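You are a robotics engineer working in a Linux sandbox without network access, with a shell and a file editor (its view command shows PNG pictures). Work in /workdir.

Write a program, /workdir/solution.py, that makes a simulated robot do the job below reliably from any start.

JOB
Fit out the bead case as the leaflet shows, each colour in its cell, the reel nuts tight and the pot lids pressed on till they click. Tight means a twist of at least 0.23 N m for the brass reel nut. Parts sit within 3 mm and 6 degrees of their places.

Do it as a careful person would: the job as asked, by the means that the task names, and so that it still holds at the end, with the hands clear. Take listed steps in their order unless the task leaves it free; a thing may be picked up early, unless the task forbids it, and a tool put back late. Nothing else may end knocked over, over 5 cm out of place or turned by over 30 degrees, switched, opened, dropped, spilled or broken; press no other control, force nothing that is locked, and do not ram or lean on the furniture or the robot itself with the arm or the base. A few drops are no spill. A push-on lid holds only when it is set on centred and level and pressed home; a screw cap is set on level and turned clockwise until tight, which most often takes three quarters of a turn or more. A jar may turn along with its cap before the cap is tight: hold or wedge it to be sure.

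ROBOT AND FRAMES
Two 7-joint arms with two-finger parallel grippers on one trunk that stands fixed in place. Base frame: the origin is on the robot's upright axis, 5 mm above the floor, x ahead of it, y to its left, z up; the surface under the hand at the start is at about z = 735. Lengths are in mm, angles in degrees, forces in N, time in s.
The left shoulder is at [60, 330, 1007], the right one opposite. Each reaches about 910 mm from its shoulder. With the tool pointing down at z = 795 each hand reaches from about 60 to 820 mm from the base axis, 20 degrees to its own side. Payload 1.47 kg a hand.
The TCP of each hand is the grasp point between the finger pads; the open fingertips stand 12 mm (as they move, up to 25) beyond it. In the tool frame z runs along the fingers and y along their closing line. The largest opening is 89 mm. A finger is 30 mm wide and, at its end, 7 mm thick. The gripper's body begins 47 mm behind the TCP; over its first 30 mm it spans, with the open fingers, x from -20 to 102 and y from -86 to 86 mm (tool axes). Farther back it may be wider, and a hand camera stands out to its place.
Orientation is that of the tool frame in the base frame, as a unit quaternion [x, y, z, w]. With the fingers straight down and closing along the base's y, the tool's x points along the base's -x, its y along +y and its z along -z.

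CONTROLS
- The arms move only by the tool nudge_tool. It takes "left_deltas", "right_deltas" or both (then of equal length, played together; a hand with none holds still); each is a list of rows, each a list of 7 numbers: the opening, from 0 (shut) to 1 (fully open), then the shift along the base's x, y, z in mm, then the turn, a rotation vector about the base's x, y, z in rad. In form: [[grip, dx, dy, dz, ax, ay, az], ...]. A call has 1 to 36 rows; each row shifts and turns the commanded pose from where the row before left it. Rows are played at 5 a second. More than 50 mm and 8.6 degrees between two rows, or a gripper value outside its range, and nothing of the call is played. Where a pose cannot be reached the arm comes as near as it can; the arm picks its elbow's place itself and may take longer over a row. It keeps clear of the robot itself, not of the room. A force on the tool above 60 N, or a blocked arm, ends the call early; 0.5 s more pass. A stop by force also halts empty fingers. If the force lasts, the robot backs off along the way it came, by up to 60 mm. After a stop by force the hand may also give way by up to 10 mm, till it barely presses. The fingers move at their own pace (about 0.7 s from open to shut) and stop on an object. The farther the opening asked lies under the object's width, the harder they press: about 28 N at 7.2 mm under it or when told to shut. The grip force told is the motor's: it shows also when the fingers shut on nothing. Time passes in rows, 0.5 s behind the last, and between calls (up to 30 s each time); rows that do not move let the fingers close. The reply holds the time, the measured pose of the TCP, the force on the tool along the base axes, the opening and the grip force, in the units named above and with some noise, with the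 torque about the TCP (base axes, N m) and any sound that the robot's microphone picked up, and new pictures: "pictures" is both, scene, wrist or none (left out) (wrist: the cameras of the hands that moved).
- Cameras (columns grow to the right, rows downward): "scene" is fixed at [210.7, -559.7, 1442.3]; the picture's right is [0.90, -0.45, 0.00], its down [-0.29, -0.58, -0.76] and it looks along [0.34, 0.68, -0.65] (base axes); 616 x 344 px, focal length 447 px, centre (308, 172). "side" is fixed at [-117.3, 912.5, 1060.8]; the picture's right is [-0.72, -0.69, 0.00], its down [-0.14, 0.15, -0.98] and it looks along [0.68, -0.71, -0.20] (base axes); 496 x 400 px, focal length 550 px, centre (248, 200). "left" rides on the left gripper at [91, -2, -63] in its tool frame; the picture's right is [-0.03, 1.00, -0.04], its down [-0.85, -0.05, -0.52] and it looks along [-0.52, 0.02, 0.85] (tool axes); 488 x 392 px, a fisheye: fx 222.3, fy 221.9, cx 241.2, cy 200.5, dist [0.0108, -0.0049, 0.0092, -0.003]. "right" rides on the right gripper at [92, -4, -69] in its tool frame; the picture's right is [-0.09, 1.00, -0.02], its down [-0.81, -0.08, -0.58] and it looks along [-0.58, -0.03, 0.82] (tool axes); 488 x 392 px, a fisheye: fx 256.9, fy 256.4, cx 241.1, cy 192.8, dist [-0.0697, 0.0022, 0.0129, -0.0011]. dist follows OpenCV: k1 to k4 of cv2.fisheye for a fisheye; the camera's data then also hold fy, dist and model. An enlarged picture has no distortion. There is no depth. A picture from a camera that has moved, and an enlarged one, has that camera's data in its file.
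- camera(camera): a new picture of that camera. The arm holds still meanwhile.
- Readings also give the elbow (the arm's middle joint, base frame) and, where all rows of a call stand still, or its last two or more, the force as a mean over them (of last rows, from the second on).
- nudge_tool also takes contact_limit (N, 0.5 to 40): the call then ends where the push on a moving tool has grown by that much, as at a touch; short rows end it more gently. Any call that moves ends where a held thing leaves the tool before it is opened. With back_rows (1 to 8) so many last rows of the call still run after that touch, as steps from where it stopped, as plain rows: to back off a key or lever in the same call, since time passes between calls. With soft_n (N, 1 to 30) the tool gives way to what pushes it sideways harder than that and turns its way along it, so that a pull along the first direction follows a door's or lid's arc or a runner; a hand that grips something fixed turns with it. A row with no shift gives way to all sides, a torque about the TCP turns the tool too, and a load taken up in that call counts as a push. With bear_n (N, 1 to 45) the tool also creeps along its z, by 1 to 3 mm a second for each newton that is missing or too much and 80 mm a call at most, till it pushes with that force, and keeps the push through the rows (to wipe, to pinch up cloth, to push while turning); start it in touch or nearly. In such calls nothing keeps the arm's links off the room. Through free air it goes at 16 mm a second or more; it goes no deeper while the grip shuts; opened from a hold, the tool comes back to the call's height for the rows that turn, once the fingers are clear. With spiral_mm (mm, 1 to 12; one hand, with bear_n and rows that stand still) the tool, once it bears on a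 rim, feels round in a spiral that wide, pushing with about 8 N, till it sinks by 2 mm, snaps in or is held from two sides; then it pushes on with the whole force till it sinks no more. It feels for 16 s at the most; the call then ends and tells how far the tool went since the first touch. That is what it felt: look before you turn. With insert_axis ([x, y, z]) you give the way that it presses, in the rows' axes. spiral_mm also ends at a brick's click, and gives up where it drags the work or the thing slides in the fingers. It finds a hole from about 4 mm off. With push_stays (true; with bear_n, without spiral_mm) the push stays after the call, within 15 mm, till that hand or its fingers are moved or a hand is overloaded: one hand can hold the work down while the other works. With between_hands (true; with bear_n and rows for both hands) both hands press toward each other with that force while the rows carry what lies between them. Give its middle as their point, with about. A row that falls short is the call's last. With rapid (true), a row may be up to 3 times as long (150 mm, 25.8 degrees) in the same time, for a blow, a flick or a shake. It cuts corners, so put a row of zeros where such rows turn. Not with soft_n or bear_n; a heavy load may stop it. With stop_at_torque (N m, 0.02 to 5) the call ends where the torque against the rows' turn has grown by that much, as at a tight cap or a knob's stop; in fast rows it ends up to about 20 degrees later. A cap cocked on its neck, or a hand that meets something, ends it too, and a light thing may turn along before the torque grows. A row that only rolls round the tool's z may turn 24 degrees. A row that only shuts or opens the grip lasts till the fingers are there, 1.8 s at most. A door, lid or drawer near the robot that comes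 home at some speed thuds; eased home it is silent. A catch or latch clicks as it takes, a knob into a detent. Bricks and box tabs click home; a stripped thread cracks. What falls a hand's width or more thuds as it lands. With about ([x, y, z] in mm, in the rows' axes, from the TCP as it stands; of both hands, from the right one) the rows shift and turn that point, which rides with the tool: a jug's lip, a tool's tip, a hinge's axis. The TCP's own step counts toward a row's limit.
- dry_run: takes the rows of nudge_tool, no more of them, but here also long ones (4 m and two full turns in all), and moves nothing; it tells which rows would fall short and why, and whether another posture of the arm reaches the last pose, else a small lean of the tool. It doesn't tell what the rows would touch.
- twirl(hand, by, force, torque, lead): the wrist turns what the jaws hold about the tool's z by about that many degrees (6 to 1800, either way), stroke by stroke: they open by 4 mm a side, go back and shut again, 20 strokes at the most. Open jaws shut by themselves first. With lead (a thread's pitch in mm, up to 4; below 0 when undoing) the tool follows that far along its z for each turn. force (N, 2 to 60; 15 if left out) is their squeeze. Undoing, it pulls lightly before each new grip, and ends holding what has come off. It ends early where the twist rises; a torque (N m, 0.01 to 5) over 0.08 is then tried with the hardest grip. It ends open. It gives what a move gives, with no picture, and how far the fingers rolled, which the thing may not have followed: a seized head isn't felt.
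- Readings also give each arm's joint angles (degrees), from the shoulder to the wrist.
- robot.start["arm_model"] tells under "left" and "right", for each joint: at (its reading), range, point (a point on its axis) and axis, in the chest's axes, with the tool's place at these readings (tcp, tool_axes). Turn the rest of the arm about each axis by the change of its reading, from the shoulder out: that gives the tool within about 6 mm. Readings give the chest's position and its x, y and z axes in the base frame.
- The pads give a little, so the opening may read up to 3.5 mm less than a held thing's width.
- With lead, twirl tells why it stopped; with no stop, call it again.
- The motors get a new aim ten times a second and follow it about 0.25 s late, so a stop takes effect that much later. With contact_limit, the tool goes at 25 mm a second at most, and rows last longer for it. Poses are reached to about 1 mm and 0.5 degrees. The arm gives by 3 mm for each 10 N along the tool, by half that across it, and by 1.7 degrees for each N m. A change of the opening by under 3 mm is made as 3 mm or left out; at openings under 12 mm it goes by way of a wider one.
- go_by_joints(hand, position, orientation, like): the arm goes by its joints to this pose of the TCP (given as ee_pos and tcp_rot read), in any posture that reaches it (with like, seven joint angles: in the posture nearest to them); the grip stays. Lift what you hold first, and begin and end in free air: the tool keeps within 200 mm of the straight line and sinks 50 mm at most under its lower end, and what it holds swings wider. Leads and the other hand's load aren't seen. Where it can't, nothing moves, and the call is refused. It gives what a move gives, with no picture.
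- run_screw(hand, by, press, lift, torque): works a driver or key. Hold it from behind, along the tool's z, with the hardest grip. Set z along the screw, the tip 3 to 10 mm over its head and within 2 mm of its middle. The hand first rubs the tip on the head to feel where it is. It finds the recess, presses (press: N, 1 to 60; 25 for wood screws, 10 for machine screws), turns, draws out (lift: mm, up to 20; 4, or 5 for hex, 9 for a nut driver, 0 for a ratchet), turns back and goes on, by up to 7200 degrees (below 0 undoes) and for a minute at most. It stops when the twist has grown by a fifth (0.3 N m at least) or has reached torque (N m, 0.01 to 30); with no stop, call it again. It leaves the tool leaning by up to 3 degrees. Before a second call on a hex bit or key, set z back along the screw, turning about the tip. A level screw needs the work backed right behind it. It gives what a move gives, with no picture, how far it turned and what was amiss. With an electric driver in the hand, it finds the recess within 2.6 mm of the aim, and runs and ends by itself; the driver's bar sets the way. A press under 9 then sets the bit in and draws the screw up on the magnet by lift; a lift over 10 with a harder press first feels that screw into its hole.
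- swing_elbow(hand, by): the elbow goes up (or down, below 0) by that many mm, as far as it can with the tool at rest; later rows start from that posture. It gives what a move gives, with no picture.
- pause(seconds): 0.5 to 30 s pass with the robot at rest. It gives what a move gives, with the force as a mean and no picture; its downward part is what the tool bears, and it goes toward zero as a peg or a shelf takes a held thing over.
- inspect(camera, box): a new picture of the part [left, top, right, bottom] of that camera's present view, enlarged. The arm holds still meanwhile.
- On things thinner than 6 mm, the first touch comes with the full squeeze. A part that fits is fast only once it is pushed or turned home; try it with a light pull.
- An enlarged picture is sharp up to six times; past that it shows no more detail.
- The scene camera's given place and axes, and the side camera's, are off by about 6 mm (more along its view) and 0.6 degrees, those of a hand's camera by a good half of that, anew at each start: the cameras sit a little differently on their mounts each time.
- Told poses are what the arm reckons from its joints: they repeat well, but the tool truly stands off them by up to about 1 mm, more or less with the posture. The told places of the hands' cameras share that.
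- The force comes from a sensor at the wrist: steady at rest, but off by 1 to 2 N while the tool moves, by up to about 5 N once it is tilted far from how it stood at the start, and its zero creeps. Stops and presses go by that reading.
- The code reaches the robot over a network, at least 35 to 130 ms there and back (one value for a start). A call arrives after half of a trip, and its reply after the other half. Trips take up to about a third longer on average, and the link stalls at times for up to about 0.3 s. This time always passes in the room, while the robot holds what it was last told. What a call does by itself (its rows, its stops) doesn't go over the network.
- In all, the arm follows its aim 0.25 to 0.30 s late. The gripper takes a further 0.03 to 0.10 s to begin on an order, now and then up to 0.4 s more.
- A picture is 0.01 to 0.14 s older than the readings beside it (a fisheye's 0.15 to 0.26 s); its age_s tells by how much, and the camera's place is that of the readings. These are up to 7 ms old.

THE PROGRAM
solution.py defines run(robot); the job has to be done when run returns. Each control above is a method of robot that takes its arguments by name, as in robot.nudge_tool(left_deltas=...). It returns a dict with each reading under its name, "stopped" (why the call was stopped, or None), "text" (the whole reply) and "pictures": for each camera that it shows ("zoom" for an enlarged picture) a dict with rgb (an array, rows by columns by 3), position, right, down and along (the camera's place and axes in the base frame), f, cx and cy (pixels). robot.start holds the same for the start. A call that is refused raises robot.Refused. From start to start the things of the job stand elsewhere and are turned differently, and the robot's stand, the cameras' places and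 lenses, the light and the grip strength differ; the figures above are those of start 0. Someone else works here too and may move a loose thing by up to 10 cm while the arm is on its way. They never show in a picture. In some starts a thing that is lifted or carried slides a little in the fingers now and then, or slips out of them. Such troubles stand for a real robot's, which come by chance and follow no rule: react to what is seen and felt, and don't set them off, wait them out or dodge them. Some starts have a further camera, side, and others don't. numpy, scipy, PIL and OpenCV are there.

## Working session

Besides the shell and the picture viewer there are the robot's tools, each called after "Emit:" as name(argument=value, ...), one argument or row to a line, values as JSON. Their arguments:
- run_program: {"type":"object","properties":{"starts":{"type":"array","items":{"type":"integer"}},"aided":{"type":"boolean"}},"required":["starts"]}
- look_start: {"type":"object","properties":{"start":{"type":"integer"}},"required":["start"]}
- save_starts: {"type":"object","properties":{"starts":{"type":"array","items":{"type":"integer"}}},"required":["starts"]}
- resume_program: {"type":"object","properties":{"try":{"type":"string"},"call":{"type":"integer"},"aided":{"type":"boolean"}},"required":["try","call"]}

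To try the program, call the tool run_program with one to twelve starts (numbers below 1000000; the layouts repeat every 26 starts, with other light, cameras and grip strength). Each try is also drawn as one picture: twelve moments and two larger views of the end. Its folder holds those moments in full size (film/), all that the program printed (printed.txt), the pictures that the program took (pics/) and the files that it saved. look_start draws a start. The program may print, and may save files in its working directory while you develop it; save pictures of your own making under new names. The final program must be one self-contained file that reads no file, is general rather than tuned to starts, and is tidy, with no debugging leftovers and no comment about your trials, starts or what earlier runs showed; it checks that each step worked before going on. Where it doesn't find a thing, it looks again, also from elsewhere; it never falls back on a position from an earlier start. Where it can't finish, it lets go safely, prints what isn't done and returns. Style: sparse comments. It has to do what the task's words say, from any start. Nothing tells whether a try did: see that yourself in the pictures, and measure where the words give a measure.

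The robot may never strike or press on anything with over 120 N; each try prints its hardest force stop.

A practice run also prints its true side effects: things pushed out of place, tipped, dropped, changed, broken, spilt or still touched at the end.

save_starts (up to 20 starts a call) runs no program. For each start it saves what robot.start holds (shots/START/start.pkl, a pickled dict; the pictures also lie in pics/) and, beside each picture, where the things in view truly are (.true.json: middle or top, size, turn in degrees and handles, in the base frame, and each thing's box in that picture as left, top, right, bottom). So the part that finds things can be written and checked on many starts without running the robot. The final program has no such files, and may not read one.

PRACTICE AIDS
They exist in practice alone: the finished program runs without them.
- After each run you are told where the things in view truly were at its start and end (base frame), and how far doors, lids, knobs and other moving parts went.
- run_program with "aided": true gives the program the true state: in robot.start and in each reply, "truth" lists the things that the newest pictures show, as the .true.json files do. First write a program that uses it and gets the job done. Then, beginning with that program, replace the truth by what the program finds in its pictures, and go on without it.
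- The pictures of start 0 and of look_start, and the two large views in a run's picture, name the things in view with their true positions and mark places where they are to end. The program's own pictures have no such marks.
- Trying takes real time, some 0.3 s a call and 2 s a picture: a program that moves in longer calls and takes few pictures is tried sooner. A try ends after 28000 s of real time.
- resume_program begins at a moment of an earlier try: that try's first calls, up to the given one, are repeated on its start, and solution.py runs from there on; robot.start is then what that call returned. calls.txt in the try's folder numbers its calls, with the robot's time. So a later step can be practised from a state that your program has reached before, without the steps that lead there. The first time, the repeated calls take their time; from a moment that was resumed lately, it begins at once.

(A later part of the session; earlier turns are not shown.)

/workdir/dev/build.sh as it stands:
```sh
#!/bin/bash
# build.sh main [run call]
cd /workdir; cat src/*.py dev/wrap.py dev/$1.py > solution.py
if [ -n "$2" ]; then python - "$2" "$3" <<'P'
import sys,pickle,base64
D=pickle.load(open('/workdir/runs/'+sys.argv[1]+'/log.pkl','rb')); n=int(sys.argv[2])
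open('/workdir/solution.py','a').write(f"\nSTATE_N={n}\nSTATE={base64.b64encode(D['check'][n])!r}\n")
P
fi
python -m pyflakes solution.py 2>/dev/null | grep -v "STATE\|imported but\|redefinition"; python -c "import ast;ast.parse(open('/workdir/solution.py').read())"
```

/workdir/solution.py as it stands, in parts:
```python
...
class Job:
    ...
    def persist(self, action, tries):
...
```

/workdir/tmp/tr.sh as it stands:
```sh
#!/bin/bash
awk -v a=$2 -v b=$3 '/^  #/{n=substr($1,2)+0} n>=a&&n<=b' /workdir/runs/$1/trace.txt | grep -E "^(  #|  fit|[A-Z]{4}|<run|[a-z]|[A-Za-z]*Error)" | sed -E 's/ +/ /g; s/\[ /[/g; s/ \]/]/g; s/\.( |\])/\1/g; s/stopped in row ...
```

```bash
cd /workdir && tmp/tr.sh 045_start122 100 115 150 | grep -v "ease<" | tail -22 | grep -v "fit fitted" ; echo; tmp/tr.sh 045_start122 126 140 150 | awk '!/fit fitted/ || /share 0.[4-9]/' | head -18; echo;  tmp/tr.sh 045_start122 393 401 150 | awk '!/fit fitted/ || /share 0.[4-9]/' | head -14; tmp/tr.sh 045_start122 493 502 150 | grep -v "ease<"
```

```text
 #109 t230 L lower [551.7 243.5 814.4] [-85.9 0.1] F [-0.2 -0.2 -0.8] T 0.0 o 4.3
 #110 t233 L lower [550.9 243.7 787.4] [-85.9 -0.1] F [-0.3 -0.4 0.4] T -0.01 o 4.1 TOUCH14
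 #111 t234 L lower [551 243.5 787.1] [-85.8 -0.2] F [-0.2 -0.6 1.2] T -0.03 o 4.1
 #112 t235 L let_up<let_go [551 243.6 787.2] [-85.8 -0.1] F [-0.3 -0.5 0.3] T -0.01 o 4.1
 #113 t236 L rest<jaws<withdraw [551 243.6 787.2] [-85.8 -0.1] F [-0.3 -0.2 -0.3] T 0.0 o 12.7 g 0.0
 #114 t237 L withdraw<let_go [551.4 243.4 822.1] [-85.8 -0.1] F [-0.4 -0.3 -0.3] T 0.01 o 12.7
 #115 t241 L go<travel<off_seat [553.7 217.5 863.2] [4.2 0] F [-0.3 -0.3 -0.4] T 0.0 o 70.1
 fit off_seat<make_fast long divider [116] share 0.79 d [-0.04 -0.09 -0.02] [0 0.07 0] at [552.42 217.15 744.39]
 fit off_seat<make_fast long divider [116] share 0.77 d [0.05 -0.04 -3.42] [0 -0.11 0] at [552.47 217.07 744.98]
 fit off_seat<make_fast long divider [116] share 0.41 d [0.23 0.15 -6.08] [0 -0.35 0] at [552.67 216.9 746.32]
 fit off_seat<make_fast long divider [116] share 0.05 d [0 0 0] [0 0 0] at [552.51 217.12 756.4]
 fit off_seat<make_fast long divider [116] share 0.01 d [0 0 0] [0 0 0] at [552.51 217.12 760.4]
 fit off_seat<make_fast long divider [116] share 0.03 d [0 0 0] [0 0 0] at [552.51 217.12 764.4]
 fit off_seat<make_fast long divider [116] share 0.03 d [0 0 0] [0 0 0] at [552.51 217.12 768.4]
 fit off_seat<make_fast long divider [116] share 0.24 d [0 0 0] [0 0 0] at [552.51 217.12 772.4]
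STEP short divider 1 116

 #126 t256 L pick<do_step [610.7 40.1 820.8] [-7.7 0.2] F [0 -0.6 -0.6] T 0.01 o 4.1
 #127 t260 L go<travel<line_up [521.3 276.8 881.1] [4.4 0.2] F [-0.5 -0.1 -0.9] T 0.0 o 4.1
 fit see_load<line_up short divider [128] share 0.74 d [0.66 -0.06 0] [0 0 0] at [548.82 278.35 839.26]
 fit fitted<find_case case [128] share 0.68 d [0.23 1.2 0.07] [0 0 0.03] at [553.72 216.98 737.16]
 fit fitted<find_case case [128] share 0.74 d [0.28 1.2 -0.02] [0 0 -0.04] at [553.72 216.93 737.06]
 fit fitted<find_case case [128] share 0.69 d [-0.06 -0.07 -0.18] [0 0 0.06] at [554.33 207.63 736.91]
 fit fitted<find_case case [128] share 0.46 d [-0.01 0.36 0.25] [0 0 0.05] at [563.44 217.66 737.34]
 fit fitted<find_case case [128] share 0.55 d [-0.05 0 -0.1] [0 0 -0.02] at [553.04 226.34 736.99]
 fit fitted<find_case case [128] share 0.48 d [0 0.35 0.24] [0 0 0.05] at [544.72 216.28 737.33]
 #129 t262 L go<line_up [521.9 275.8 826.3] [4.4 0.4] F [-0.3 -0.5 -0.3] T 0.0 o 4.1
 fit see_load<line_up short divider [130] share 0.71 d [-1.71 0.5 -0.01] [0 0 0] at [547.66 277.73 784.5]
 fit line_up case [130] share 0.72 d [0.15 0.12 0.65] [0 0 0.03] at [553.86 216.79 737.71]
 fit fitted<find_case case [128, 130] share 0.58 d [-0.02 0.08 0.32] [0 0 0.03] at [553.8 216.96 737.41]
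 fit fitted<find_case case [128, 130] share 0.65 d [-0.04 0.01 0.25] [0 0 0.05] at [553.73 216.97 737.34]
 fit fitted<find_case case [128, 130] share 0.51 d [0.01 -0.01 0.34] [0 0 -0.06] at [554.42 207.6 737.42]
 fit fitted<find_case case [128, 130] share 0.44 d [0.08 0.42 0.46] [0 0 -0.05] at [563.51 217.62 737.55]
 fit fitted<find_case case [128, 130] share 0.42 d [0.03 -0.01 0.33] [0 0 -0.07] at [553.03 226.3 737.42]
 fit fitted<find_case case [128, 130] share 0.45 d [0.02 0.19 0.29] [0 0 0] at [544.56 216.27 737.38]

 #393 t528 L pick<do_step [633.1 511.1 819.2] [-19.9 10.1] F [0.1 -0.8 -0.6] T 0.02 o 4.1
 #394 t532 L go<travel<line_up [519.9 276.6 885.8] [4.1 10.4] F [0.3 -0.4 -0.3] T 0.02 o 4.1
 fit see_load<line_up short divider [395] share 0.69 d [0.13 -0.01 0] [0 0 0] at [549.1 277.97 840.28]
 fit fitted<find_case case [395] share 0.75 d [2.24 -1.79 -0.49] [0 0 0.41] at [552.11 214.6 736.6]
 fit fitted<find_case case [395] share 0.71 d [2.25 -1.95 -0.54] [0 0 0.5] at [551.95 214.59 736.55]
 fit fitted<find_case case [395] share 0.55 d [-0.03 -0.17 -0.57] [0 0 0.1] at [552.7 205.27 736.51]
 fit fitted<find_case case [395] share 0.47 d [-0.01 0.25 -0.33] [0 0 0] at [561.72 215.4 736.76]
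 fit fitted<find_case case [395] share 0.43 d [-0.03 -0.15 -0.58] [0 0 0.05] at [551.21 223.97 736.51]
 fit fitted<find_case case [395] share 0.62 d [0.02 -0.2 -0.51] [0 0 0.02] at [542.57 213.8 736.58]
 #396 t534 L go<line_up [518.1 273.4 829.2] [4.7 10.4] F [0.3 -0.5 -0.1] T 0.02 o 4.1
 fit see_load<line_up short divider [397] share 0.88 d [0.28 0.15 0] [0 0 0] at [547.45 275.17 783.7]
 fit line_up case [397] share 0.72 d [-0.27 -0.37 -0.2] [0 0 0] at [551.72 214.84 736.4]
 fit fitted<find_case case [395, 397] share 0.65 d [-0.06 -0.2 -0.5] [0 0 0.04] at [551.91 214.65 736.59]
 fit fitted<find_case case [395, 397] share 0.68 d [-0.06 -0.19 -0.49] [0 0 0.03] at [551.92 214.65 736.59]
 #494 t677 L go<travel<grip [459.6 4.9 887.3] [-30 0.3] F [0.8 -0.4 -0.2] T 0.01 o 70.3
 fit grip<pick reel [495] share 0.95 d [0.17 -0.09 -0.03] [0 0 0] at [458.92 4.47 737.42]
 #496 t679 L go<grip<pick [459.7 4.5 805.4] [-30 0.3] F [0.5 -0.7 -0.2] T 0.01 o 59.3
 fit grip<pick reel [497] share 0.98 d [-0.02 0.16 -0.52] [0 0 0] at [458.9 4.63 736.9]
 fit grip<pick reel [495, 497] share 0.97 d [-0.21 0.21 -0.66] [0 0 0] at [458.71 4.68 736.76]
 #500 t683 L lower<grip<pick [460.1 5.5 786.1] [-30 0.2] F [0.4 -0.8 -0.2] T 0.01 o 59.3
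 #501 t684 L lower<grip<pick [460.2 5.5 785.3] [-30 0.3] F [0.3 -0.8 -0.1] T 0.01 o 59.3
 #502 t685 L rest<jaws<grip [460.1 5.5 785.2] [-30 0.3] F [0.2 -0.6 -0.3] T 0.01 o 37.2 g 0.1
TROUBLE Blocked the fingers do not get at the reel
```

```bash
cd /workdir && cat src/*.py > solution.py && python -m pyflakes solution.py; wc -l solution.py; grep -n "#\|print(\|open(" solution.py | cut -c1-140; awk 'length>135' solution.py | wc -l; rm -rf tmp/src_046; cp -r src tmp/src_046
```

```text
1814 solution.py
1797:                print('Setback:', error)
1806:            print('Nothing is done: the case or its leaflet was not found.')
1808:            print('Not done:', ', '.join(step.name for step in self.steps))
1810:            print('The bead case is fitted out.')
0
python3.13: No module named pyflakes
```

Emit:
run_program(
  starts=[117,126,127,128,129,130,131,132,133,134,135,143],
)

```text
start 117: the program ran to its end; ended at 1644 s after 1183 calls; force stops 0; side effects: none; picture: runs/046_start117/film.png
truly, at the start (base frame, mm): oak bead case middle [613.0, 130.0, 764.0], turned 100.0 degrees; long divider middle [756.0, 119.0, 752.0], turned -95.0 degrees; short divider middle [743.0, -111.0, 757.0], turned -175.0 degrees; short divider middle [747.0, -151.0, 757.0], turned -175.0 degrees; short divider middle [750.0, -191.0, 757.0], turned -175.0 degrees; orange bead pot middle [604.0, -132.0, 764.0], turned 20.0 degrees; purple bead pot middle [895.0, 362.0, 764.0], turned -61.0 degrees; yellow bead pot middle [534.0, 292.0, 764.0], turned 141.0 degrees; red bead pot middle [477.0, 278.0, 764.0], turned 26.0 degrees; green bead pot middle [794.0, 390.0, 764.0], turned 98.0 degrees; blue bead pot middle [523.0, 43.0, 764.0], turned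 -67.0 degrees; teal cord reel middle [735.0, 405.0, 754.0], turned 179.0 degrees; pink cord reel middle [543.0, -170.0, 754.0], turned -14.0 degrees; white pot lid middle [807.0, 462.0, 743.0], turned -80.0 degrees; white pot lid middle [620.0, 354.0, 743.0], turned -118.0 degrees; white pot lid middle [520.0, 449.0, 743.0], turned 103.0 degrees
truly, at the end (base frame, mm): oak bead case middle [612.0, 131.0, 764.0], turned 101.0 degrees; long divider middle [612.0, 131.0, 759.0], turned -79.0 degrees; short divider middle [623.0, 77.0, 759.0], turned -169.0 degrees; short divider middle [612.0, 131.0, 759.0], turned -169.0 degrees; short divider middle [602.0, 186.0, 759.0], turned -169.0 degrees; orange bead pot middle [600.0, 44.0, 770.0], turned 76.0 degrees; purple bead pot middle [590.0, 98.0, 770.0], turned -112.0 degrees; yellow bead pot middle [578.0, 155.0, 770.0], turned 50.0 degrees; red bead pot middle [655.0, 54.0, 770.0], turned -6.0 degrees; green bead pot middle [645.0, 110.0, 770.0], turned 65.0 degrees; blue bead pot middle [634.0, 164.0, 770.0], turned -116.0 degrees; teal cord reel middle [624.0, 219.0, 761.0], turned 160.0 degrees; pink cord reel middle [569.0, 209.0, 761.0], turned -79.0 degrees; white pot lid middle [655.0, 54.0, 794.0], turned -132.0 degrees; white pot lid middle [578.0, 155.0, 794.0], turned -155.0 degrees; white pot lid middle [634.0, 164.0, 794.0], turned -49.0 degrees
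Setback: the pot has slipped out of the fingers
Setback: the lid has slipped out of the fingers
The bead case is fitted out.

start 126: the program ran to its end; ended at 1545 s after 1115 calls; force stops 0; side effects: none; picture: runs/046_start126/film.png
truly, at the start (base frame, mm): oak bead case middle [524.0, 70.0, 762.0], turned 89.0 degrees; long divider middle [655.0, 90.0, 754.0], turned -90.0 degrees; short divider middle [635.0, -90.0, 749.0], turned -175.0 degrees; short divider middle [647.0, -154.0, 754.0], turned -172.0 degrees; short divider middle [653.0, -196.0, 754.0], turned -172.0 degrees; orange bead pot middle [489.0, 314.0, 761.0], turned -36.0 degrees; purple bead pot middle [406.0, 493.0, 761.0], turned -165.0 degrees; yellow bead pot middle [661.0, 474.0, 761.0], turned -173.0 degrees; red bead pot middle [641.0, 376.0, 761.0], turned -156.0 degrees; blue bead pot middle [618.0, 265.0, 761.0], turned -173.0 degrees; green bead pot middle [742.0, 20.0, 761.0], turned -58.0 degrees; pink cord reel middle [435.0, -127.0, 751.0], turned -51.0 degrees; teal cord reel middle [517.0, -267.0, 751.0], turned 155.0 degrees; white pot lid middle [421.0, 306.0, 740.0], turned -14.0 degrees; white pot lid middle [595.0, 470.0, 740.0], turned 32.0 degrees; white pot lid middle [389.0, 128.0, 740.0], turned -132.0 degrees
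truly, at the end (base frame, mm): oak bead case middle [522.0, 71.0, 762.0], turned 89.0 degrees; long divider middle [522.0, 71.0, 756.0], turned -91.0 degrees; short divider middle [521.0, 13.0, 756.0], turned 179.0 degrees; short divider middle [522.0, 71.0, 756.0], turned 179.0 degrees; short divider middle [523.0, 130.0, 756.0], turned 179.0 degrees; orange bead pot middle [491.0, -16.0, 768.0], turned -110.0 degrees; purple bead pot middle [492.0, 43.0, 768.0], turned 102.0 degrees; yellow bead pot middle [493.0, 102.0, 768.0], turned 111.0 degrees; red bead pot middle [549.0, -16.0, 768.0], turned 163.0 degrees; blue bead pot middle [550.0, 41.0, 768.0], turned -128.0 degrees; green bead pot middle [552.0, 99.0, 768.0], turned -59.0 degrees; pink cord reel middle [553.0, 159.0, 758.0], turned -50.0 degrees; teal cord reel middle [494.0, 159.0, 758.0], turned -178.0 degrees; white pot lid middle [552.0, 99.0, 793.0], turned -59.0 degrees; white pot lid middle [549.0, -16.0, 793.0], turned -29.0 degrees; white pot lid middle [493.0, 102.0, 793.0], turned -148.0 degrees
Setback: the pot is not where it was
Setback: the pot has slipped out of the fingers
The bead case is fitted out.

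start 127: the program ran to its end; ended at 1872 s after 1228 calls; force stops 0; side effects: none; picture: runs/046_start127/film.png
truly, at the start (base frame, mm): oak bead case middle [633.0, -1.0, 762.0], turned -67.0 degrees; long divider middle [809.0, 61.0, 754.0], turned -73.0 degrees; short divider middle [748.0, -132.0, 754.0], turned -161.0 degrees; short divider middle [762.0, -173.0, 754.0], turned -161.0 degrees; short divider middle [775.0, -214.0, 754.0], turned -161.0 degrees; orange bead pot middle [537.0, 296.0, 761.0], turned -44.0 degrees; purple bead pot middle [597.0, 371.0, 761.0], turned 1.0 degrees; yellow bead pot middle [459.0, 319.0, 761.0], turned -96.0 degrees; red bead pot middle [788.0, -305.0, 761.0], turned -151.0 degrees; blue bead pot middle [660.0, 433.0, 761.0], turned -72.0 degrees; green bead pot middle [586.0, -315.0, 761.0], turned -99.0 degrees; pink cord reel middle [699.0, 347.0, 751.0], turned -134.0 degrees; teal cord reel middle [474.0, 53.0, 751.0], turned -175.0 degrees; white pot lid middle [444.0, 426.0, 739.0], turned -87.0 degrees; white pot lid middle [704.0, 224.0, 739.0], turned 99.0 degrees; white pot lid middle [762.0, 346.0, 739.0], turned -5.0 degrees
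truly, at the end (base frame, mm): oak bead case middle [633.0, -3.0, 762.0], turned -67.0 degrees; long divider middle [633.0, -3.0, 756.0], turned -67.0 degrees; short divider middle [610.0, 52.0, 756.0], turned -157.0 degrees; short divider middle [633.0, -3.0, 756.0], turned -157.0 degrees; short divider middle [656.0, -58.0, 756.0], turned -157.0 degrees; orange bead pot middle [626.0, 92.0, 768.0], turned -96.0 degrees; purple bead pot middle [649.0, 37.0, 768.0], turned -51.0 degrees; yellow bead pot middle [672.0, -19.0, 768.0], turned -152.0 degrees; red bead pot middle [571.0, 68.0, 768.0], turned -173.0 degrees; blue bead pot middle [593.0, 14.0, 768.0], turned -108.0 degrees; green bead pot middle [617.0, -43.0, 768.0], turned -32.0 degrees; pink cord reel middle [641.0, -96.0, 758.0], turned -172.0 degrees; teal cord reel middle [695.0, -73.0, 758.0], turned 162.0 degrees; white pot lid middle [571.0, 68.0, 794.0], turned -124.0 degrees; white pot lid middle [649.0, 37.0, 794.0], turned 92.0 degrees; white pot lid middle [626.0, 92.0, 794.0], turned -27.0 degrees
Setback: the short divider has slipped out of the fingers
Setback: the nut is not where it was
The bead case is fitted out.

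start 128: the program ran to its end; ended at 1133 s after 910 calls; force stops 0; side effects: none; picture: runs/046_start128/film.png
truly, at the start (base frame, mm): oak bead case middle [547.0, 38.0, 765.0], turned -104.0 degrees; long divider middle [666.0, 17.0, 757.0], turned -99.0 degrees; short divider middle [641.0, -175.0, 757.0], turned 169.0 degrees; short divider middle [633.0, -217.0, 757.0], turned 169.0 degrees; short divider middle [625.0, -260.0, 757.0], turned 169.0 degrees; blue bead pot middle [826.0, 140.0, 764.0], turned -39.0 degrees; orange bead pot middle [529.0, 212.0, 764.0], turned 76.0 degrees; yellow bead pot middle [646.0, 235.0, 764.0], turned -151.0 degrees; purple bead pot middle [753.0, 150.0, 764.0], turned -50.0 degrees; red bead pot middle [417.0, -126.0, 764.0], turned -38.0 degrees; green bead pot middle [725.0, 314.0, 764.0], turned 68.0 degrees; teal cord reel middle [852.0, 409.0, 754.0], turned 64.0 degrees; pink cord reel middle [349.0, -303.0, 754.0], turned -134.0 degrees; white pot lid middle [541.0, 354.0, 742.0], turned 154.0 degrees; white pot lid middle [433.0, -292.0, 742.0], turned 80.0 degrees; white pot lid middle [406.0, -51.0, 742.0], turned -92.0 degrees
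truly, at the end (base frame, mm): oak bead case middle [659.0, -408.0, 775.0], turned -89.0 degrees; long divider middle [659.0, -408.0, 770.0], turned 91.0 degrees; short divider middle [636.0, -173.0, 757.0], turned 168.0 degrees; short divider middle [633.0, -217.0, 757.0], turned 168.0 degrees; short divider middle [624.0, -259.0, 757.0], turned 168.0 degrees; blue bead pot middle [826.0, 140.0, 764.0], turned -39.0 degrees; orange bead pot middle [529.0, 212.0, 764.0], turned 76.0 degrees; yellow bead pot middle [646.0, 235.0, 764.0], turned -151.0 degrees; purple bead pot middle [753.0, 150.0, 764.0], turned -50.0 degrees; red bead pot middle [417.0, -126.0, 764.0], turned -38.0 degrees; green bead pot middle [725.0, 314.0, 764.0], turned 68.0 degrees; teal cord reel middle [852.0, 409.0, 754.0], turned 64.0 degrees; pink cord reel middle [349.0, -303.0, 754.0], turned -134.0 degrees; white pot lid middle [541.0, 354.0, 742.0], turned 154.0 degrees; white pot lid middle [433.0, -292.0, 742.0], turned 80.0 degrees; white pot lid middle [406.0, -51.0, 742.0], turned -92.0 degrees
Setback: the long divider does not go in
Setback: the long divider has slipped out of the fingers
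Setback: the short divider does not go in
Setback: there is no free place for the short divider
Setback: the short divider has slipped out of the fingers
Setback: the case is not where it was
Setback: the case is not where it was
Setback: the case is not where it was
Setback: the case is not where it was
Setback: the case is not where it was
Not done: short divider 1, short divider 2, short divider 3, reel in back cell 4, reel in front cell 4, nut in back cell 4, nut in front cell 4, pot in back cell 3, pot in back cell 2, pot in back cell 1, pot in front cell 3, pot in front cell 2, pot in front cell 1, lid in back cell 3, lid in back cell 2, lid in back cell 1, lid in front cell 3, lid in front cell 2, lid in front cell 1

start 129: the program ran to its end; ended at 1515 s after 1048 calls; force stops 0; side effects: none; picture: runs/046_start129/film.png
truly, at the start (base frame, mm): oak bead case middle [554.0, 72.0, 765.0], turned -91.0 degrees; long divider middle [724.0, 49.0, 758.0], turned -90.0 degrees; short divider middle [715.0, -149.0, 758.0], turned 178.0 degrees; short divider middle [713.0, -193.0, 758.0], turned 178.0 degrees; short divider middle [711.0, -237.0, 758.0], turned 178.0 degrees; green bead pot middle [465.0, -145.0, 765.0], turned -47.0 degrees; red bead pot middle [801.0, 76.0, 765.0], turned -11.0 degrees; yellow bead pot middle [626.0, 435.0, 765.0], turned -113.0 degrees; orange bead pot middle [460.0, 304.0, 765.0], turned -160.0 degrees; blue bead pot middle [772.0, 418.0, 765.0], turned 18.0 degrees; purple bead pot middle [573.0, -178.0, 765.0], turned -105.0 degrees; teal cord reel middle [559.0, 249.0, 754.0], turned 36.0 degrees; pink cord reel middle [740.0, 251.0, 754.0], turned 109.0 degrees; white pot lid middle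 [436.0, 402.0, 742.0], turned 122.0 degrees; white pot lid middle [441.0, 195.0, 742.0], turned 56.0 degrees; white pot lid middle [636.0, 257.0, 742.0], turned -138.0 degrees
truly, at the end (base frame, mm): oak bead case middle [551.0, 71.0, 765.0], turned -91.0 degrees; long divider middle [551.0, 71.0, 760.0], turned -92.0 degrees; short divider middle [553.0, 133.0, 760.0], turned 178.0 degrees; short divider middle [551.0, 71.0, 760.0], turned 178.0 degrees; short divider middle [550.0, 10.0, 760.0], turned 179.0 degrees; green bead pot middle [584.0, 163.0, 772.0], turned -78.0 degrees; red bead pot middle [583.0, 101.0, 772.0], turned 63.0 degrees; yellow bead pot middle [580.0, 41.0, 772.0], turned 156.0 degrees; orange bead pot middle [523.0, 164.0, 772.0], turned 154.0 degrees; blue bead pot middle [521.0, 103.0, 772.0], turned -29.0 degrees; purple bead pot middle [520.0, 41.0, 772.0], turned -77.0 degrees; teal cord reel middle [519.0, -21.0, 762.0], turned 79.0 degrees; pink cord reel middle [580.0, -22.0, 762.0], turned 122.0 degrees; white pot lid middle [584.0, 163.0, 798.0], turned 90.0 degrees; white pot lid middle [580.0, 41.0, 798.0], turned -66.0 degrees; white pot lid middle [583.0, 101.0, 798.0], turned -140.0 degrees
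The bead case is fitted out.

start 130: the program ran to its end; ended at 1465 s after 1053 calls; force stops 0; side effects: none; picture: runs/046_start130/film.png
truly, at the start (base frame, mm): oak bead case middle [513.0, 104.0, 762.0], turned 93.0 degrees; long divider middle [662.0, 92.0, 755.0], turned -56.0 degrees; short divider middle [644.0, -83.0, 755.0], turned -160.0 degrees; short divider middle [658.0, -121.0, 755.0], turned -160.0 degrees; short divider middle [672.0, -160.0, 755.0], turned -160.0 degrees; orange bead pot middle [438.0, 343.0, 762.0], turned -26.0 degrees; green bead pot middle [520.0, -80.0, 762.0], turned 6.0 degrees; yellow bead pot middle [409.0, 526.0, 762.0], turned 175.0 degrees; blue bead pot middle [537.0, 514.0, 762.0], turned -178.0 degrees; purple bead pot middle [706.0, 487.0, 762.0], turned -169.0 degrees; red bead pot middle [655.0, 261.0, 762.0], turned -27.0 degrees; pink cord reel middle [438.0, -78.0, 752.0], turned 13.0 degrees; teal cord reel middle [585.0, 356.0, 752.0], turned -131.0 degrees; white pot lid middle [652.0, 389.0, 741.0], turned 96.0 degrees; white pot lid middle [338.0, 338.0, 741.0], turned -37.0 degrees; white pot lid middle [516.0, 432.0, 741.0], turned 85.0 degrees
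truly, at the end (base frame, mm): oak bead case middle [511.0, 105.0, 762.0], turned 93.0 degrees; long divider middle [511.0, 105.0, 757.0], turned -87.0 degrees; short divider middle [514.0, 49.0, 757.0], turned -177.0 degrees; short divider middle [511.0, 105.0, 757.0], turned -177.0 degrees; short divider middle [508.0, 162.0, 757.0], turned -177.0 degrees; orange bead pot middle [488.0, 20.0, 769.0], turned -83.0 degrees; green bead pot middle [483.0, 76.0, 769.0], turned -21.0 degrees; yellow bead pot middle [482.0, 132.0, 769.0], turned 73.0 degrees; blue bead pot middle [545.0, 22.0, 769.0], turned 125.0 degrees; purple bead pot middle [540.0, 79.0, 769.0], turned -136.0 degrees; red bead pot middle [538.0, 135.0, 769.0], turned 66.0 degrees; pink cord reel middle [535.0, 192.0, 759.0], turned 47.0 degrees; teal cord reel middle [479.0, 189.0, 759.0], turned 158.0 degrees; white pot lid middle [538.0, 135.0, 793.0], turned 113.0 degrees; white pot lid middle [540.0, 79.0, 793.0], turned -79.0 degrees; white pot lid middle [545.0, 22.0, 793.0], turned 27.0 degrees
The bead case is fitted out.

start 131: the program ran to its end; ended at 1725 s after 1196 calls; force stops 0; side effects: none; picture: runs/046_start131/film.png
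truly, at the start (base frame, mm): oak bead case middle [568.0, 140.0, 769.0], turned -61.0 degrees; long divider middle [720.0, 82.0, 757.0], turned -83.0 degrees; short divider middle [753.0, -89.0, 762.0], turned -151.0 degrees; short divider middle [772.0, -123.0, 762.0], turned -151.0 degrees; short divider middle [791.0, -158.0, 762.0], turned -151.0 degrees; blue bead pot middle [351.0, 475.0, 769.0], turned -70.0 degrees; orange bead pot middle [567.0, 393.0, 769.0], turned -130.0 degrees; yellow bead pot middle [529.0, -189.0, 769.0], turned 21.0 degrees; purple bead pot middle [496.0, 275.0, 769.0], turned 77.0 degrees; red bead pot middle [416.0, 241.0, 769.0], turned 94.0 degrees; green bead pot middle [664.0, -264.0, 769.0], turned -49.0 degrees; teal cord reel middle [653.0, 496.0, 759.0], turned 158.0 degrees; pink cord reel middle [405.0, 152.0, 759.0], turned -152.0 degrees; white pot lid middle [408.0, 334.0, 748.0], turned 121.0 degrees; white pot lid middle [682.0, 302.0, 748.0], turned -133.0 degrees; white pot lid middle [478.0, 473.0, 748.0], turned -66.0 degrees
truly, at the end (base frame, mm): oak bead case middle [566.0, 139.0, 769.0], turned -63.0 degrees; long divider middle [566.0, 139.0, 764.0], turned -63.0 degrees; short divider middle [541.0, 188.0, 764.0], turned -153.0 degrees; short divider middle [566.0, 139.0, 764.0], turned -153.0 degrees; short divider middle [591.0, 90.0, 764.0], turned -153.0 degrees; blue bead pot middle [552.0, 225.0, 775.0], turned -134.0 degrees; orange bead pot middle [577.0, 176.0, 775.0], turned -163.0 degrees; yellow bead pot middle [603.0, 126.0, 775.0], turned 32.0 degrees; purple bead pot middle [504.0, 199.0, 775.0], turned -151.0 degrees; red bead pot middle [530.0, 150.0, 775.0], turned 90.0 degrees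; green bead pot middle [554.0, 101.0, 775.0], turned 22.0 degrees; teal cord reel middle [579.0, 53.0, 766.0], turned 141.0 degrees; pink cord reel middle [628.0, 77.0, 766.0], turned -91.0 degrees; white pot lid middle [552.0, 225.0, 799.0], turned 103.0 degrees; white pot lid middle [577.0, 176.0, 799.0], turned -121.0 degrees; white pot lid middle [530.0, 150.0, 799.0], turned -98.0 degrees
Setback: the nut has slipped out of the fingers
The bead case is fitted out.

start 132: the program ran to its end; ended at 1419 s after 1016 calls; force stops 0; side effects: none; picture: runs/046_start132/film.png
truly, at the start (base frame, mm): oak bead case middle [508.0, 30.0, 775.0], turned -81.0 degrees; long divider middle [635.0, 82.0, 767.0], turned -79.0 degrees; short divider middle [649.0, -141.0, 767.0], turned -163.0 degrees; short divider middle [662.0, -183.0, 767.0], turned -163.0 degrees; short divider middle [674.0, -224.0, 767.0], turned -163.0 degrees; orange bead pot middle [528.0, 272.0, 774.0], turned -51.0 degrees; purple bead pot middle [300.0, 424.0, 774.0], turned 121.0 degrees; yellow bead pot middle [435.0, 323.0, 774.0], turned -56.0 degrees; red bead pot middle [727.0, 68.0, 774.0], turned 100.0 degrees; blue bead pot middle [607.0, 337.0, 774.0], turned -2.0 degrees; green bead pot middle [371.0, 72.0, 774.0], turned 50.0 degrees; pink cord reel middle [737.0, -79.0, 764.0], turned -53.0 degrees; teal cord reel middle [416.0, 241.0, 764.0], turned -50.0 degrees; white pot lid middle [726.0, 351.0, 752.0], turned 77.0 degrees; white pot lid middle [337.0, 241.0, 752.0], turned -99.0 degrees; white pot lid middle [430.0, 422.0, 752.0], turned 121.0 degrees
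truly, at the end (base frame, mm): oak bead case middle [506.0, 29.0, 775.0], turned -81.0 degrees; long divider middle [506.0, 29.0, 769.0], turned -81.0 degrees; short divider middle [496.0, 89.0, 769.0], turned -171.0 degrees; short divider middle [506.0, 30.0, 769.0], turned -171.0 degrees; short divider middle [515.0, -30.0, 769.0], turned -171.0 degrees; orange bead pot middle [521.0, 123.0, 782.0], turned -118.0 degrees; purple bead pot middle [532.0, 63.0, 782.0], turned 69.0 degrees; yellow bead pot middle [541.0, 4.0, 782.0], turned -92.0 degrees; red bead pot middle [463.0, 114.0, 782.0], turned 109.0 degrees; blue bead pot middle [471.0, 54.0, 782.0], turned -38.0 degrees; green bead pot middle [481.0, -6.0, 782.0], turned 43.0 degrees; pink cord reel middle [491.0, -64.0, 771.0], turned -11.0 degrees; teal cord reel middle [550.0, -55.0, 771.0], turned -83.0 degrees; white pot lid middle [521.0, 123.0, 807.0], turned -64.0 degrees; white pot lid middle [532.0, 63.0, 807.0], turned -120.0 degrees; white pot lid middle [463.0, 114.0, 807.0], turned 10.0 degrees
The bead case is fitted out.

start 133: the program ran to its end; ended at 1506 s after 1054 calls; force stops 0; side effects: none; picture: runs/046_start133/film.png
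truly, at the start (base frame, mm): oak bead case middle [527.0, -192.0, 760.0], turned -118.0 degrees; long divider middle [666.0, -218.0, 748.0], turned -105.0 degrees; short divider middle [605.0, -393.0, 753.0], turned 157.0 degrees; short divider middle [588.0, -432.0, 753.0], turned 157.0 degrees; short divider middle [572.0, -471.0, 753.0], turned 157.0 degrees; purple bead pot middle [702.0, 192.0, 760.0], turned 3.0 degrees; green bead pot middle [733.0, -26.0, 760.0], turned 135.0 degrees; yellow bead pot middle [528.0, -549.0, 760.0], turned -104.0 degrees; orange bead pot middle [632.0, 94.0, 760.0], turned 57.0 degrees; red bead pot middle [382.0, -454.0, 760.0], turned -133.0 degrees; blue bead pot middle [709.0, 60.0, 760.0], turned -139.0 degrees; teal cord reel middle [500.0, 106.0, 750.0], turned 41.0 degrees; pink cord reel middle [489.0, 6.0, 750.0], turned -77.0 degrees; white pot lid middle [595.0, 195.0, 738.0], turned -126.0 degrees; white pot lid middle [367.0, -157.0, 738.0], turned 86.0 degrees; white pot lid middle [431.0, 247.0, 738.0], turned 34.0 degrees
truly, at the end (base frame, mm): oak bead case middle [524.0, -193.0, 760.0], turned -119.0 degrees; long divider middle [524.0, -193.0, 755.0], turned -119.0 degrees; short divider middle [552.0, -142.0, 755.0], turned 151.0 degrees; short divider middle [524.0, -193.0, 755.0], turned 151.0 degrees; short divider middle [496.0, -244.0, 755.0], turned 151.0 degrees; purple bead pot middle [592.0, -129.0, 767.0], turned -86.0 degrees; green bead pot middle [564.0, -182.0, 767.0], turned 121.0 degrees; yellow bead pot middle [534.0, -233.0, 767.0], turned -58.0 degrees; orange bead pot middle [539.0, -102.0, 767.0], turned 88.0 degrees; red bead pot middle [512.0, -153.0, 767.0], turned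 -102.0 degrees; blue bead pot middle [484.0, -204.0, 767.0], turned -152.0 degrees; teal cord reel middle [456.0, -256.0, 757.0], turned -4.0 degrees; pink cord reel middle [507.0, -284.0, 757.0], turned -136.0 degrees; white pot lid middle [592.0, -129.0, 792.0], turned -80.0 degrees; white pot lid middle [564.0, -182.0, 792.0], turned 72.0 degrees; white pot lid middle [539.0, -102.0, 792.0], turned 36.0 degrees
The bead case is fitted out.

start 134: the program ran to its end; ended at 1689 s after 1151 calls; force stops 0; side effects: none; picture: runs/046_start134/film.png
truly, at the start (base frame, mm): oak bead case middle [501.0, -44.0, 761.0], turned -100.0 degrees; long divider middle [693.0, 56.0, 753.0], turned -91.0 degrees; short divider middle [637.0, -259.0, 753.0], turned -149.0 degrees; short divider middle [659.0, -298.0, 753.0], turned -149.0 degrees; short divider middle [682.0, -336.0, 753.0], turned -149.0 degrees; purple bead pot middle [748.0, 165.0, 761.0], turned 68.0 degrees; green bead pot middle [540.0, 343.0, 761.0], turned 169.0 degrees; yellow bead pot middle [759.0, 80.0, 761.0], turned -61.0 degrees; orange bead pot middle [539.0, -228.0, 761.0], turned -17.0 degrees; red bead pot middle [631.0, 325.0, 761.0], turned 80.0 degrees; blue bead pot middle [417.0, 151.0, 761.0], turned 108.0 degrees; teal cord reel middle [759.0, -79.0, 750.0], turned -65.0 degrees; pink cord reel middle [531.0, -338.0, 750.0], turned -124.0 degrees; white pot lid middle [726.0, -192.0, 738.0], turned -171.0 degrees; white pot lid middle [616.0, 206.0, 738.0], turned 74.0 degrees; white pot lid middle [584.0, 124.0, 738.0], turned -66.0 degrees
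truly, at the end (base frame, mm): oak bead case middle [500.0, -47.0, 761.0], turned -100.0 degrees; long divider middle [500.0, -47.0, 756.0], turned -100.0 degrees; short divider middle [512.0, 14.0, 756.0], turned 170.0 degrees; short divider middle [500.0, -47.0, 756.0], turned 170.0 degrees; short divider middle [490.0, -107.0, 756.0], turned 170.0 degrees; purple bead pot middle [547.0, 39.0, 768.0], turned 16.0 degrees; green bead pot middle [536.0, -22.0, 768.0], turned 84.0 degrees; yellow bead pot middle [525.0, -82.0, 768.0], turned -117.0 degrees; orange bead pot middle [485.0, 49.0, 768.0], turned 63.0 degrees; red bead pot middle [476.0, -11.0, 768.0], turned 25.0 degrees; blue bead pot middle [465.0, -71.0, 768.0], turned 85.0 degrees; teal cord reel middle [455.0, -132.0, 758.0], turned -15.0 degrees; pink cord reel middle [515.0, -143.0, 758.0], turned -105.0 degrees; white pot lid middle [465.0, -71.0, 794.0], turned 162.0 degrees; white pot lid middle [547.0, 39.0, 794.0], turned 32.0 degrees; white pot lid middle [536.0, -22.0, 794.0], turned -91.0 degrees
Setback: the pot has slipped out of the fingers
Setback: the pot has slipped out of the fingers
The bead case is fitted out.

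start 135: the program ran to its end; ended at 1462 s after 1081 calls; force stops 0; side effects: none; picture: runs/046_start135/film.png
truly, at the start (base frame, mm): oak bead case middle [600.0, -57.0, 770.0], turned -99.0 degrees; long divider middle [711.0, -81.0, 763.0], turned -93.0 degrees; short divider middle [682.0, -241.0, 763.0], turned 173.0 degrees; short divider middle [677.0, -281.0, 763.0], turned -7.0 degrees; short divider middle [672.0, -321.0, 763.0], turned 173.0 degrees; orange bead pot middle [469.0, -106.0, 770.0], turned -13.0 degrees; purple bead pot middle [526.0, 99.0, 770.0], turned 104.0 degrees; yellow bead pot middle [423.0, 207.0, 770.0], turned 37.0 degrees; red bead pot middle [609.0, 258.0, 770.0], turned 173.0 degrees; blue bead pot middle [503.0, 269.0, 770.0], turned -109.0 degrees; green bead pot middle [789.0, 3.0, 770.0], turned -170.0 degrees; pink cord reel middle [481.0, -391.0, 760.0], turned 18.0 degrees; teal cord reel middle [485.0, 44.0, 760.0], turned -173.0 degrees; white pot lid middle [667.0, 143.0, 749.0], turned 10.0 degrees; white pot lid middle [656.0, 218.0, 749.0], turned 76.0 degrees; white pot lid middle [493.0, 167.0, 749.0], turned -44.0 degrees
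truly, at the end (base frame, mm): oak bead case middle [599.0, -57.0, 770.0], turned -100.0 degrees; long divider middle [599.0, -57.0, 765.0], turned -100.0 degrees; short divider middle [608.0, -2.0, 765.0], turned 170.0 degrees; short divider middle [598.0, -57.0, 765.0], turned -10.0 degrees; short divider middle [590.0, -112.0, 765.0], turned 170.0 degrees; orange bead pot middle [640.0, 22.0, 776.0], turned 7.0 degrees; purple bead pot middle [631.0, -34.0, 776.0], turned 170.0 degrees; yellow bead pot middle [620.0, -88.0, 776.0], turned 43.0 degrees; red bead pot middle [585.0, 31.0, 776.0], turned 134.0 degrees; blue bead pot middle [576.0, -25.0, 776.0], turned -60.0 degrees; green bead pot middle [566.0, -80.0, 776.0], turned -164.0 degrees; pink cord reel middle [557.0, -134.0, 767.0], turned 52.0 degrees; teal cord reel middle [613.0, -144.0, 767.0], turned 161.0 degrees; white pot lid middle [631.0, -34.0, 800.0], turned 1.0 degrees; white pot lid middle [640.0, 22.0, 800.0], turned 36.0 degrees; white pot lid middle [566.0, -80.0, 800.0], turned 5.0 degrees
The bead case is fitted out.

start 143: the program ran to its end; ended at 1786 s after 1269 calls; force stops 0; side effects: none; picture: runs/046_start143/film.png
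truly, at the start (base frame, mm): oak bead case middle [613.0, 130.0, 764.0], turned 100.0 degrees; long divider middle [756.0, 119.0, 752.0], turned -95.0 degrees; short divider middle [743.0, -111.0, 757.0], turned -175.0 degrees; short divider middle [747.0, -151.0, 757.0], turned -175.0 degrees; short divider middle [750.0, -191.0, 757.0], turned -175.0 degrees; orange bead pot middle [604.0, -132.0, 764.0], turned 20.0 degrees; purple bead pot middle [895.0, 362.0, 764.0], turned -61.0 degrees; yellow bead pot middle [534.0, 292.0, 764.0], turned 141.0 degrees; red bead pot middle [477.0, 278.0, 764.0], turned 26.0 degrees; green bead pot middle [794.0, 390.0, 764.0], turned 98.0 degrees; blue bead pot middle [523.0, 43.0, 764.0], turned -67.0 degrees; teal cord reel middle [735.0, 405.0, 754.0], turned 179.0 degrees; pink cord reel middle [543.0, -170.0, 754.0], turned -14.0 degrees; white pot lid middle [807.0, 462.0, 743.0], turned -80.0 degrees; white pot lid middle [620.0, 354.0, 743.0], turned -118.0 degrees; white pot lid middle [520.0, 449.0, 743.0], turned 103.0 degrees
truly, at the end (base frame, mm): oak bead case middle [612.0, 132.0, 764.0], turned 100.0 degrees; long divider middle [611.0, 132.0, 759.0], turned -80.0 degrees; short divider middle [621.0, 77.0, 759.0], turned -170.0 degrees; short divider middle [611.0, 132.0, 759.0], turned -170.0 degrees; short divider middle [601.0, 187.0, 759.0], turned -170.0 degrees; orange bead pot middle [598.0, 44.0, 770.0], turned 90.0 degrees; purple bead pot middle [588.0, 99.0, 770.0], turned -98.0 degrees; yellow bead pot middle [579.0, 154.0, 770.0], turned 76.0 degrees; red bead pot middle [654.0, 54.0, 770.0], turned -8.0 degrees; green bead pot middle [645.0, 110.0, 770.0], turned 156.0 degrees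; blue bead pot middle [633.0, 165.0, 770.0], turned -95.0 degrees; teal cord reel middle [624.0, 220.0, 761.0], turned 175.0 degrees; pink cord reel middle [570.0, 209.0, 761.0], turned -20.0 degrees; white pot lid middle [654.0, 54.0, 794.0], turned -108.0 degrees; white pot lid middle [579.0, 154.0, 794.0], turned -156.0 degrees; white pot lid middle [633.0, 165.0, 794.0], turned 58.0 degrees
Setback: the short divider has slipped out of the fingers
Setback: the short divider has slipped out of the fingers
Setback: the pot has slipped out of the fingers
The bead case is fitted out.
```

```bash
cd /workdir && python -c "
import cv2
im=cv2.imread('runs/046_start128/film.png'); cv2.imwrite('tmp/a.png',im[:600])"; dev/build.sh m1; cat >> solution.py <<'E'
def main(job):
    job.persist(job.get_bearings,3)
    job.persist(job.do_step,1) or job.persist(job.free_hands,1)
E
```

```text
(no output)
```

View /workdir/tmp/a.png

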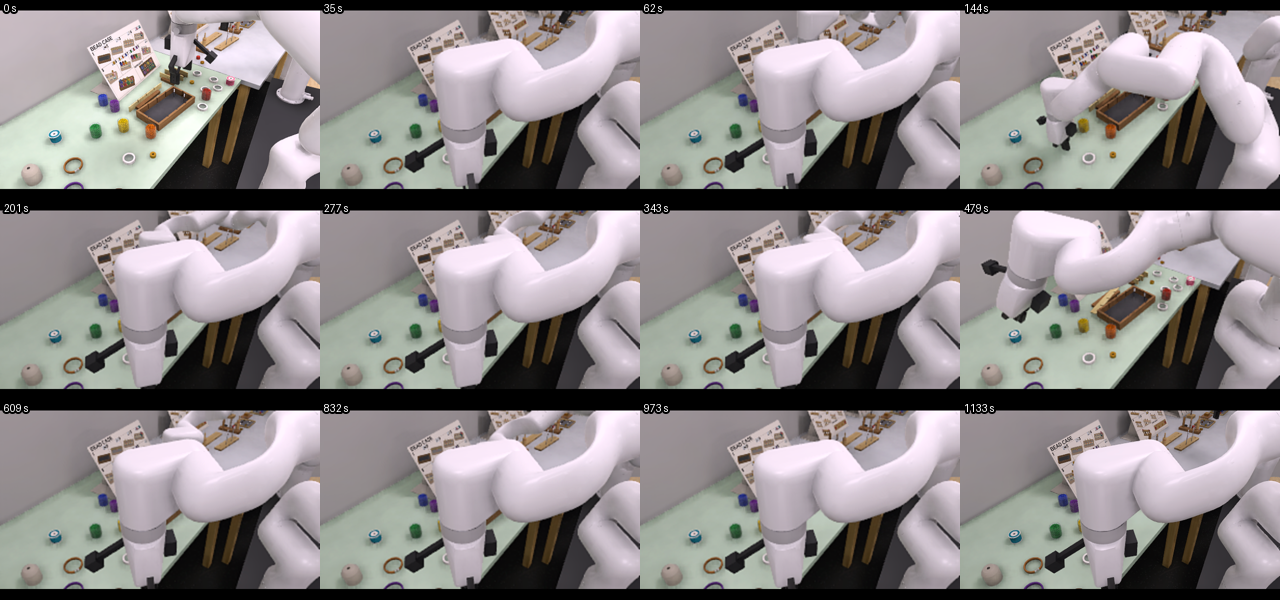

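Emit:
run_program(
  starts=[128],
  aided=true,
)

```text
start 128: the program ran to its end; ended at 229 s after 112 calls; force stops 0; side effects: none; picture: runs/047_start128/film.png
truly, at the start (base frame, mm): oak bead case middle [547.0, 38.0, 765.0], turned -104.0 degrees; long divider middle [666.0, 17.0, 757.0], turned -99.0 degrees; short divider middle [641.0, -175.0, 757.0], turned 169.0 degrees; short divider middle [633.0, -217.0, 757.0], turned 169.0 degrees; short divider middle [625.0, -260.0, 757.0], turned 169.0 degrees; blue bead pot middle [826.0, 140.0, 764.0], turned -39.0 degrees; orange bead pot middle [529.0, 212.0, 764.0], turned 76.0 degrees; yellow bead pot middle [646.0, 235.0, 764.0], turned -151.0 degrees; purple bead pot middle [753.0, 150.0, 764.0], turned -50.0 degrees; red bead pot middle [417.0, -126.0, 764.0], turned -38.0 degrees; green bead pot middle [725.0, 314.0, 764.0], turned 68.0 degrees; teal cord reel middle [852.0, 409.0, 754.0], turned 64.0 degrees; pink cord reel middle [349.0, -303.0, 754.0], turned -134.0 degrees; white pot lid middle [541.0, 354.0, 742.0], turned 154.0 degrees; white pot lid middle [433.0, -292.0, 742.0], turned 80.0 degrees; white pot lid middle [406.0, -51.0, 742.0], turned -92.0 degrees
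truly, at the end (base frame, mm): oak bead case middle [548.0, 38.0, 765.0], turned -103.0 degrees; long divider middle [548.0, 38.0, 759.0], turned -104.0 degrees; short divider middle [641.0, -175.0, 757.0], turned 169.0 degrees; short divider middle [633.0, -217.0, 757.0], turned 169.0 degrees; short divider middle [625.0, -260.0, 757.0], turned 169.0 degrees; blue bead pot middle [826.0, 140.0, 764.0], turned -39.0 degrees; orange bead pot middle [529.0, 212.0, 764.0], turned 76.0 degrees; yellow bead pot middle [646.0, 235.0, 764.0], turned -151.0 degrees; purple bead pot middle [753.0, 150.0, 764.0], turned -50.0 degrees; red bead pot middle [417.0, -126.0, 764.0], turned -38.0 degrees; green bead pot middle [725.0, 314.0, 764.0], turned 68.0 degrees; teal cord reel middle [852.0, 409.0, 754.0], turned 64.0 degrees; pink cord reel middle [349.0, -303.0, 754.0], turned -134.0 degrees; white pot lid middle [541.0, 354.0, 742.0], turned 154.0 degrees; white pot lid middle [433.0, -292.0, 742.0], turned 80.0 degrees; white pot lid middle [406.0, -51.0, 742.0], turned -92.0 degrees
```

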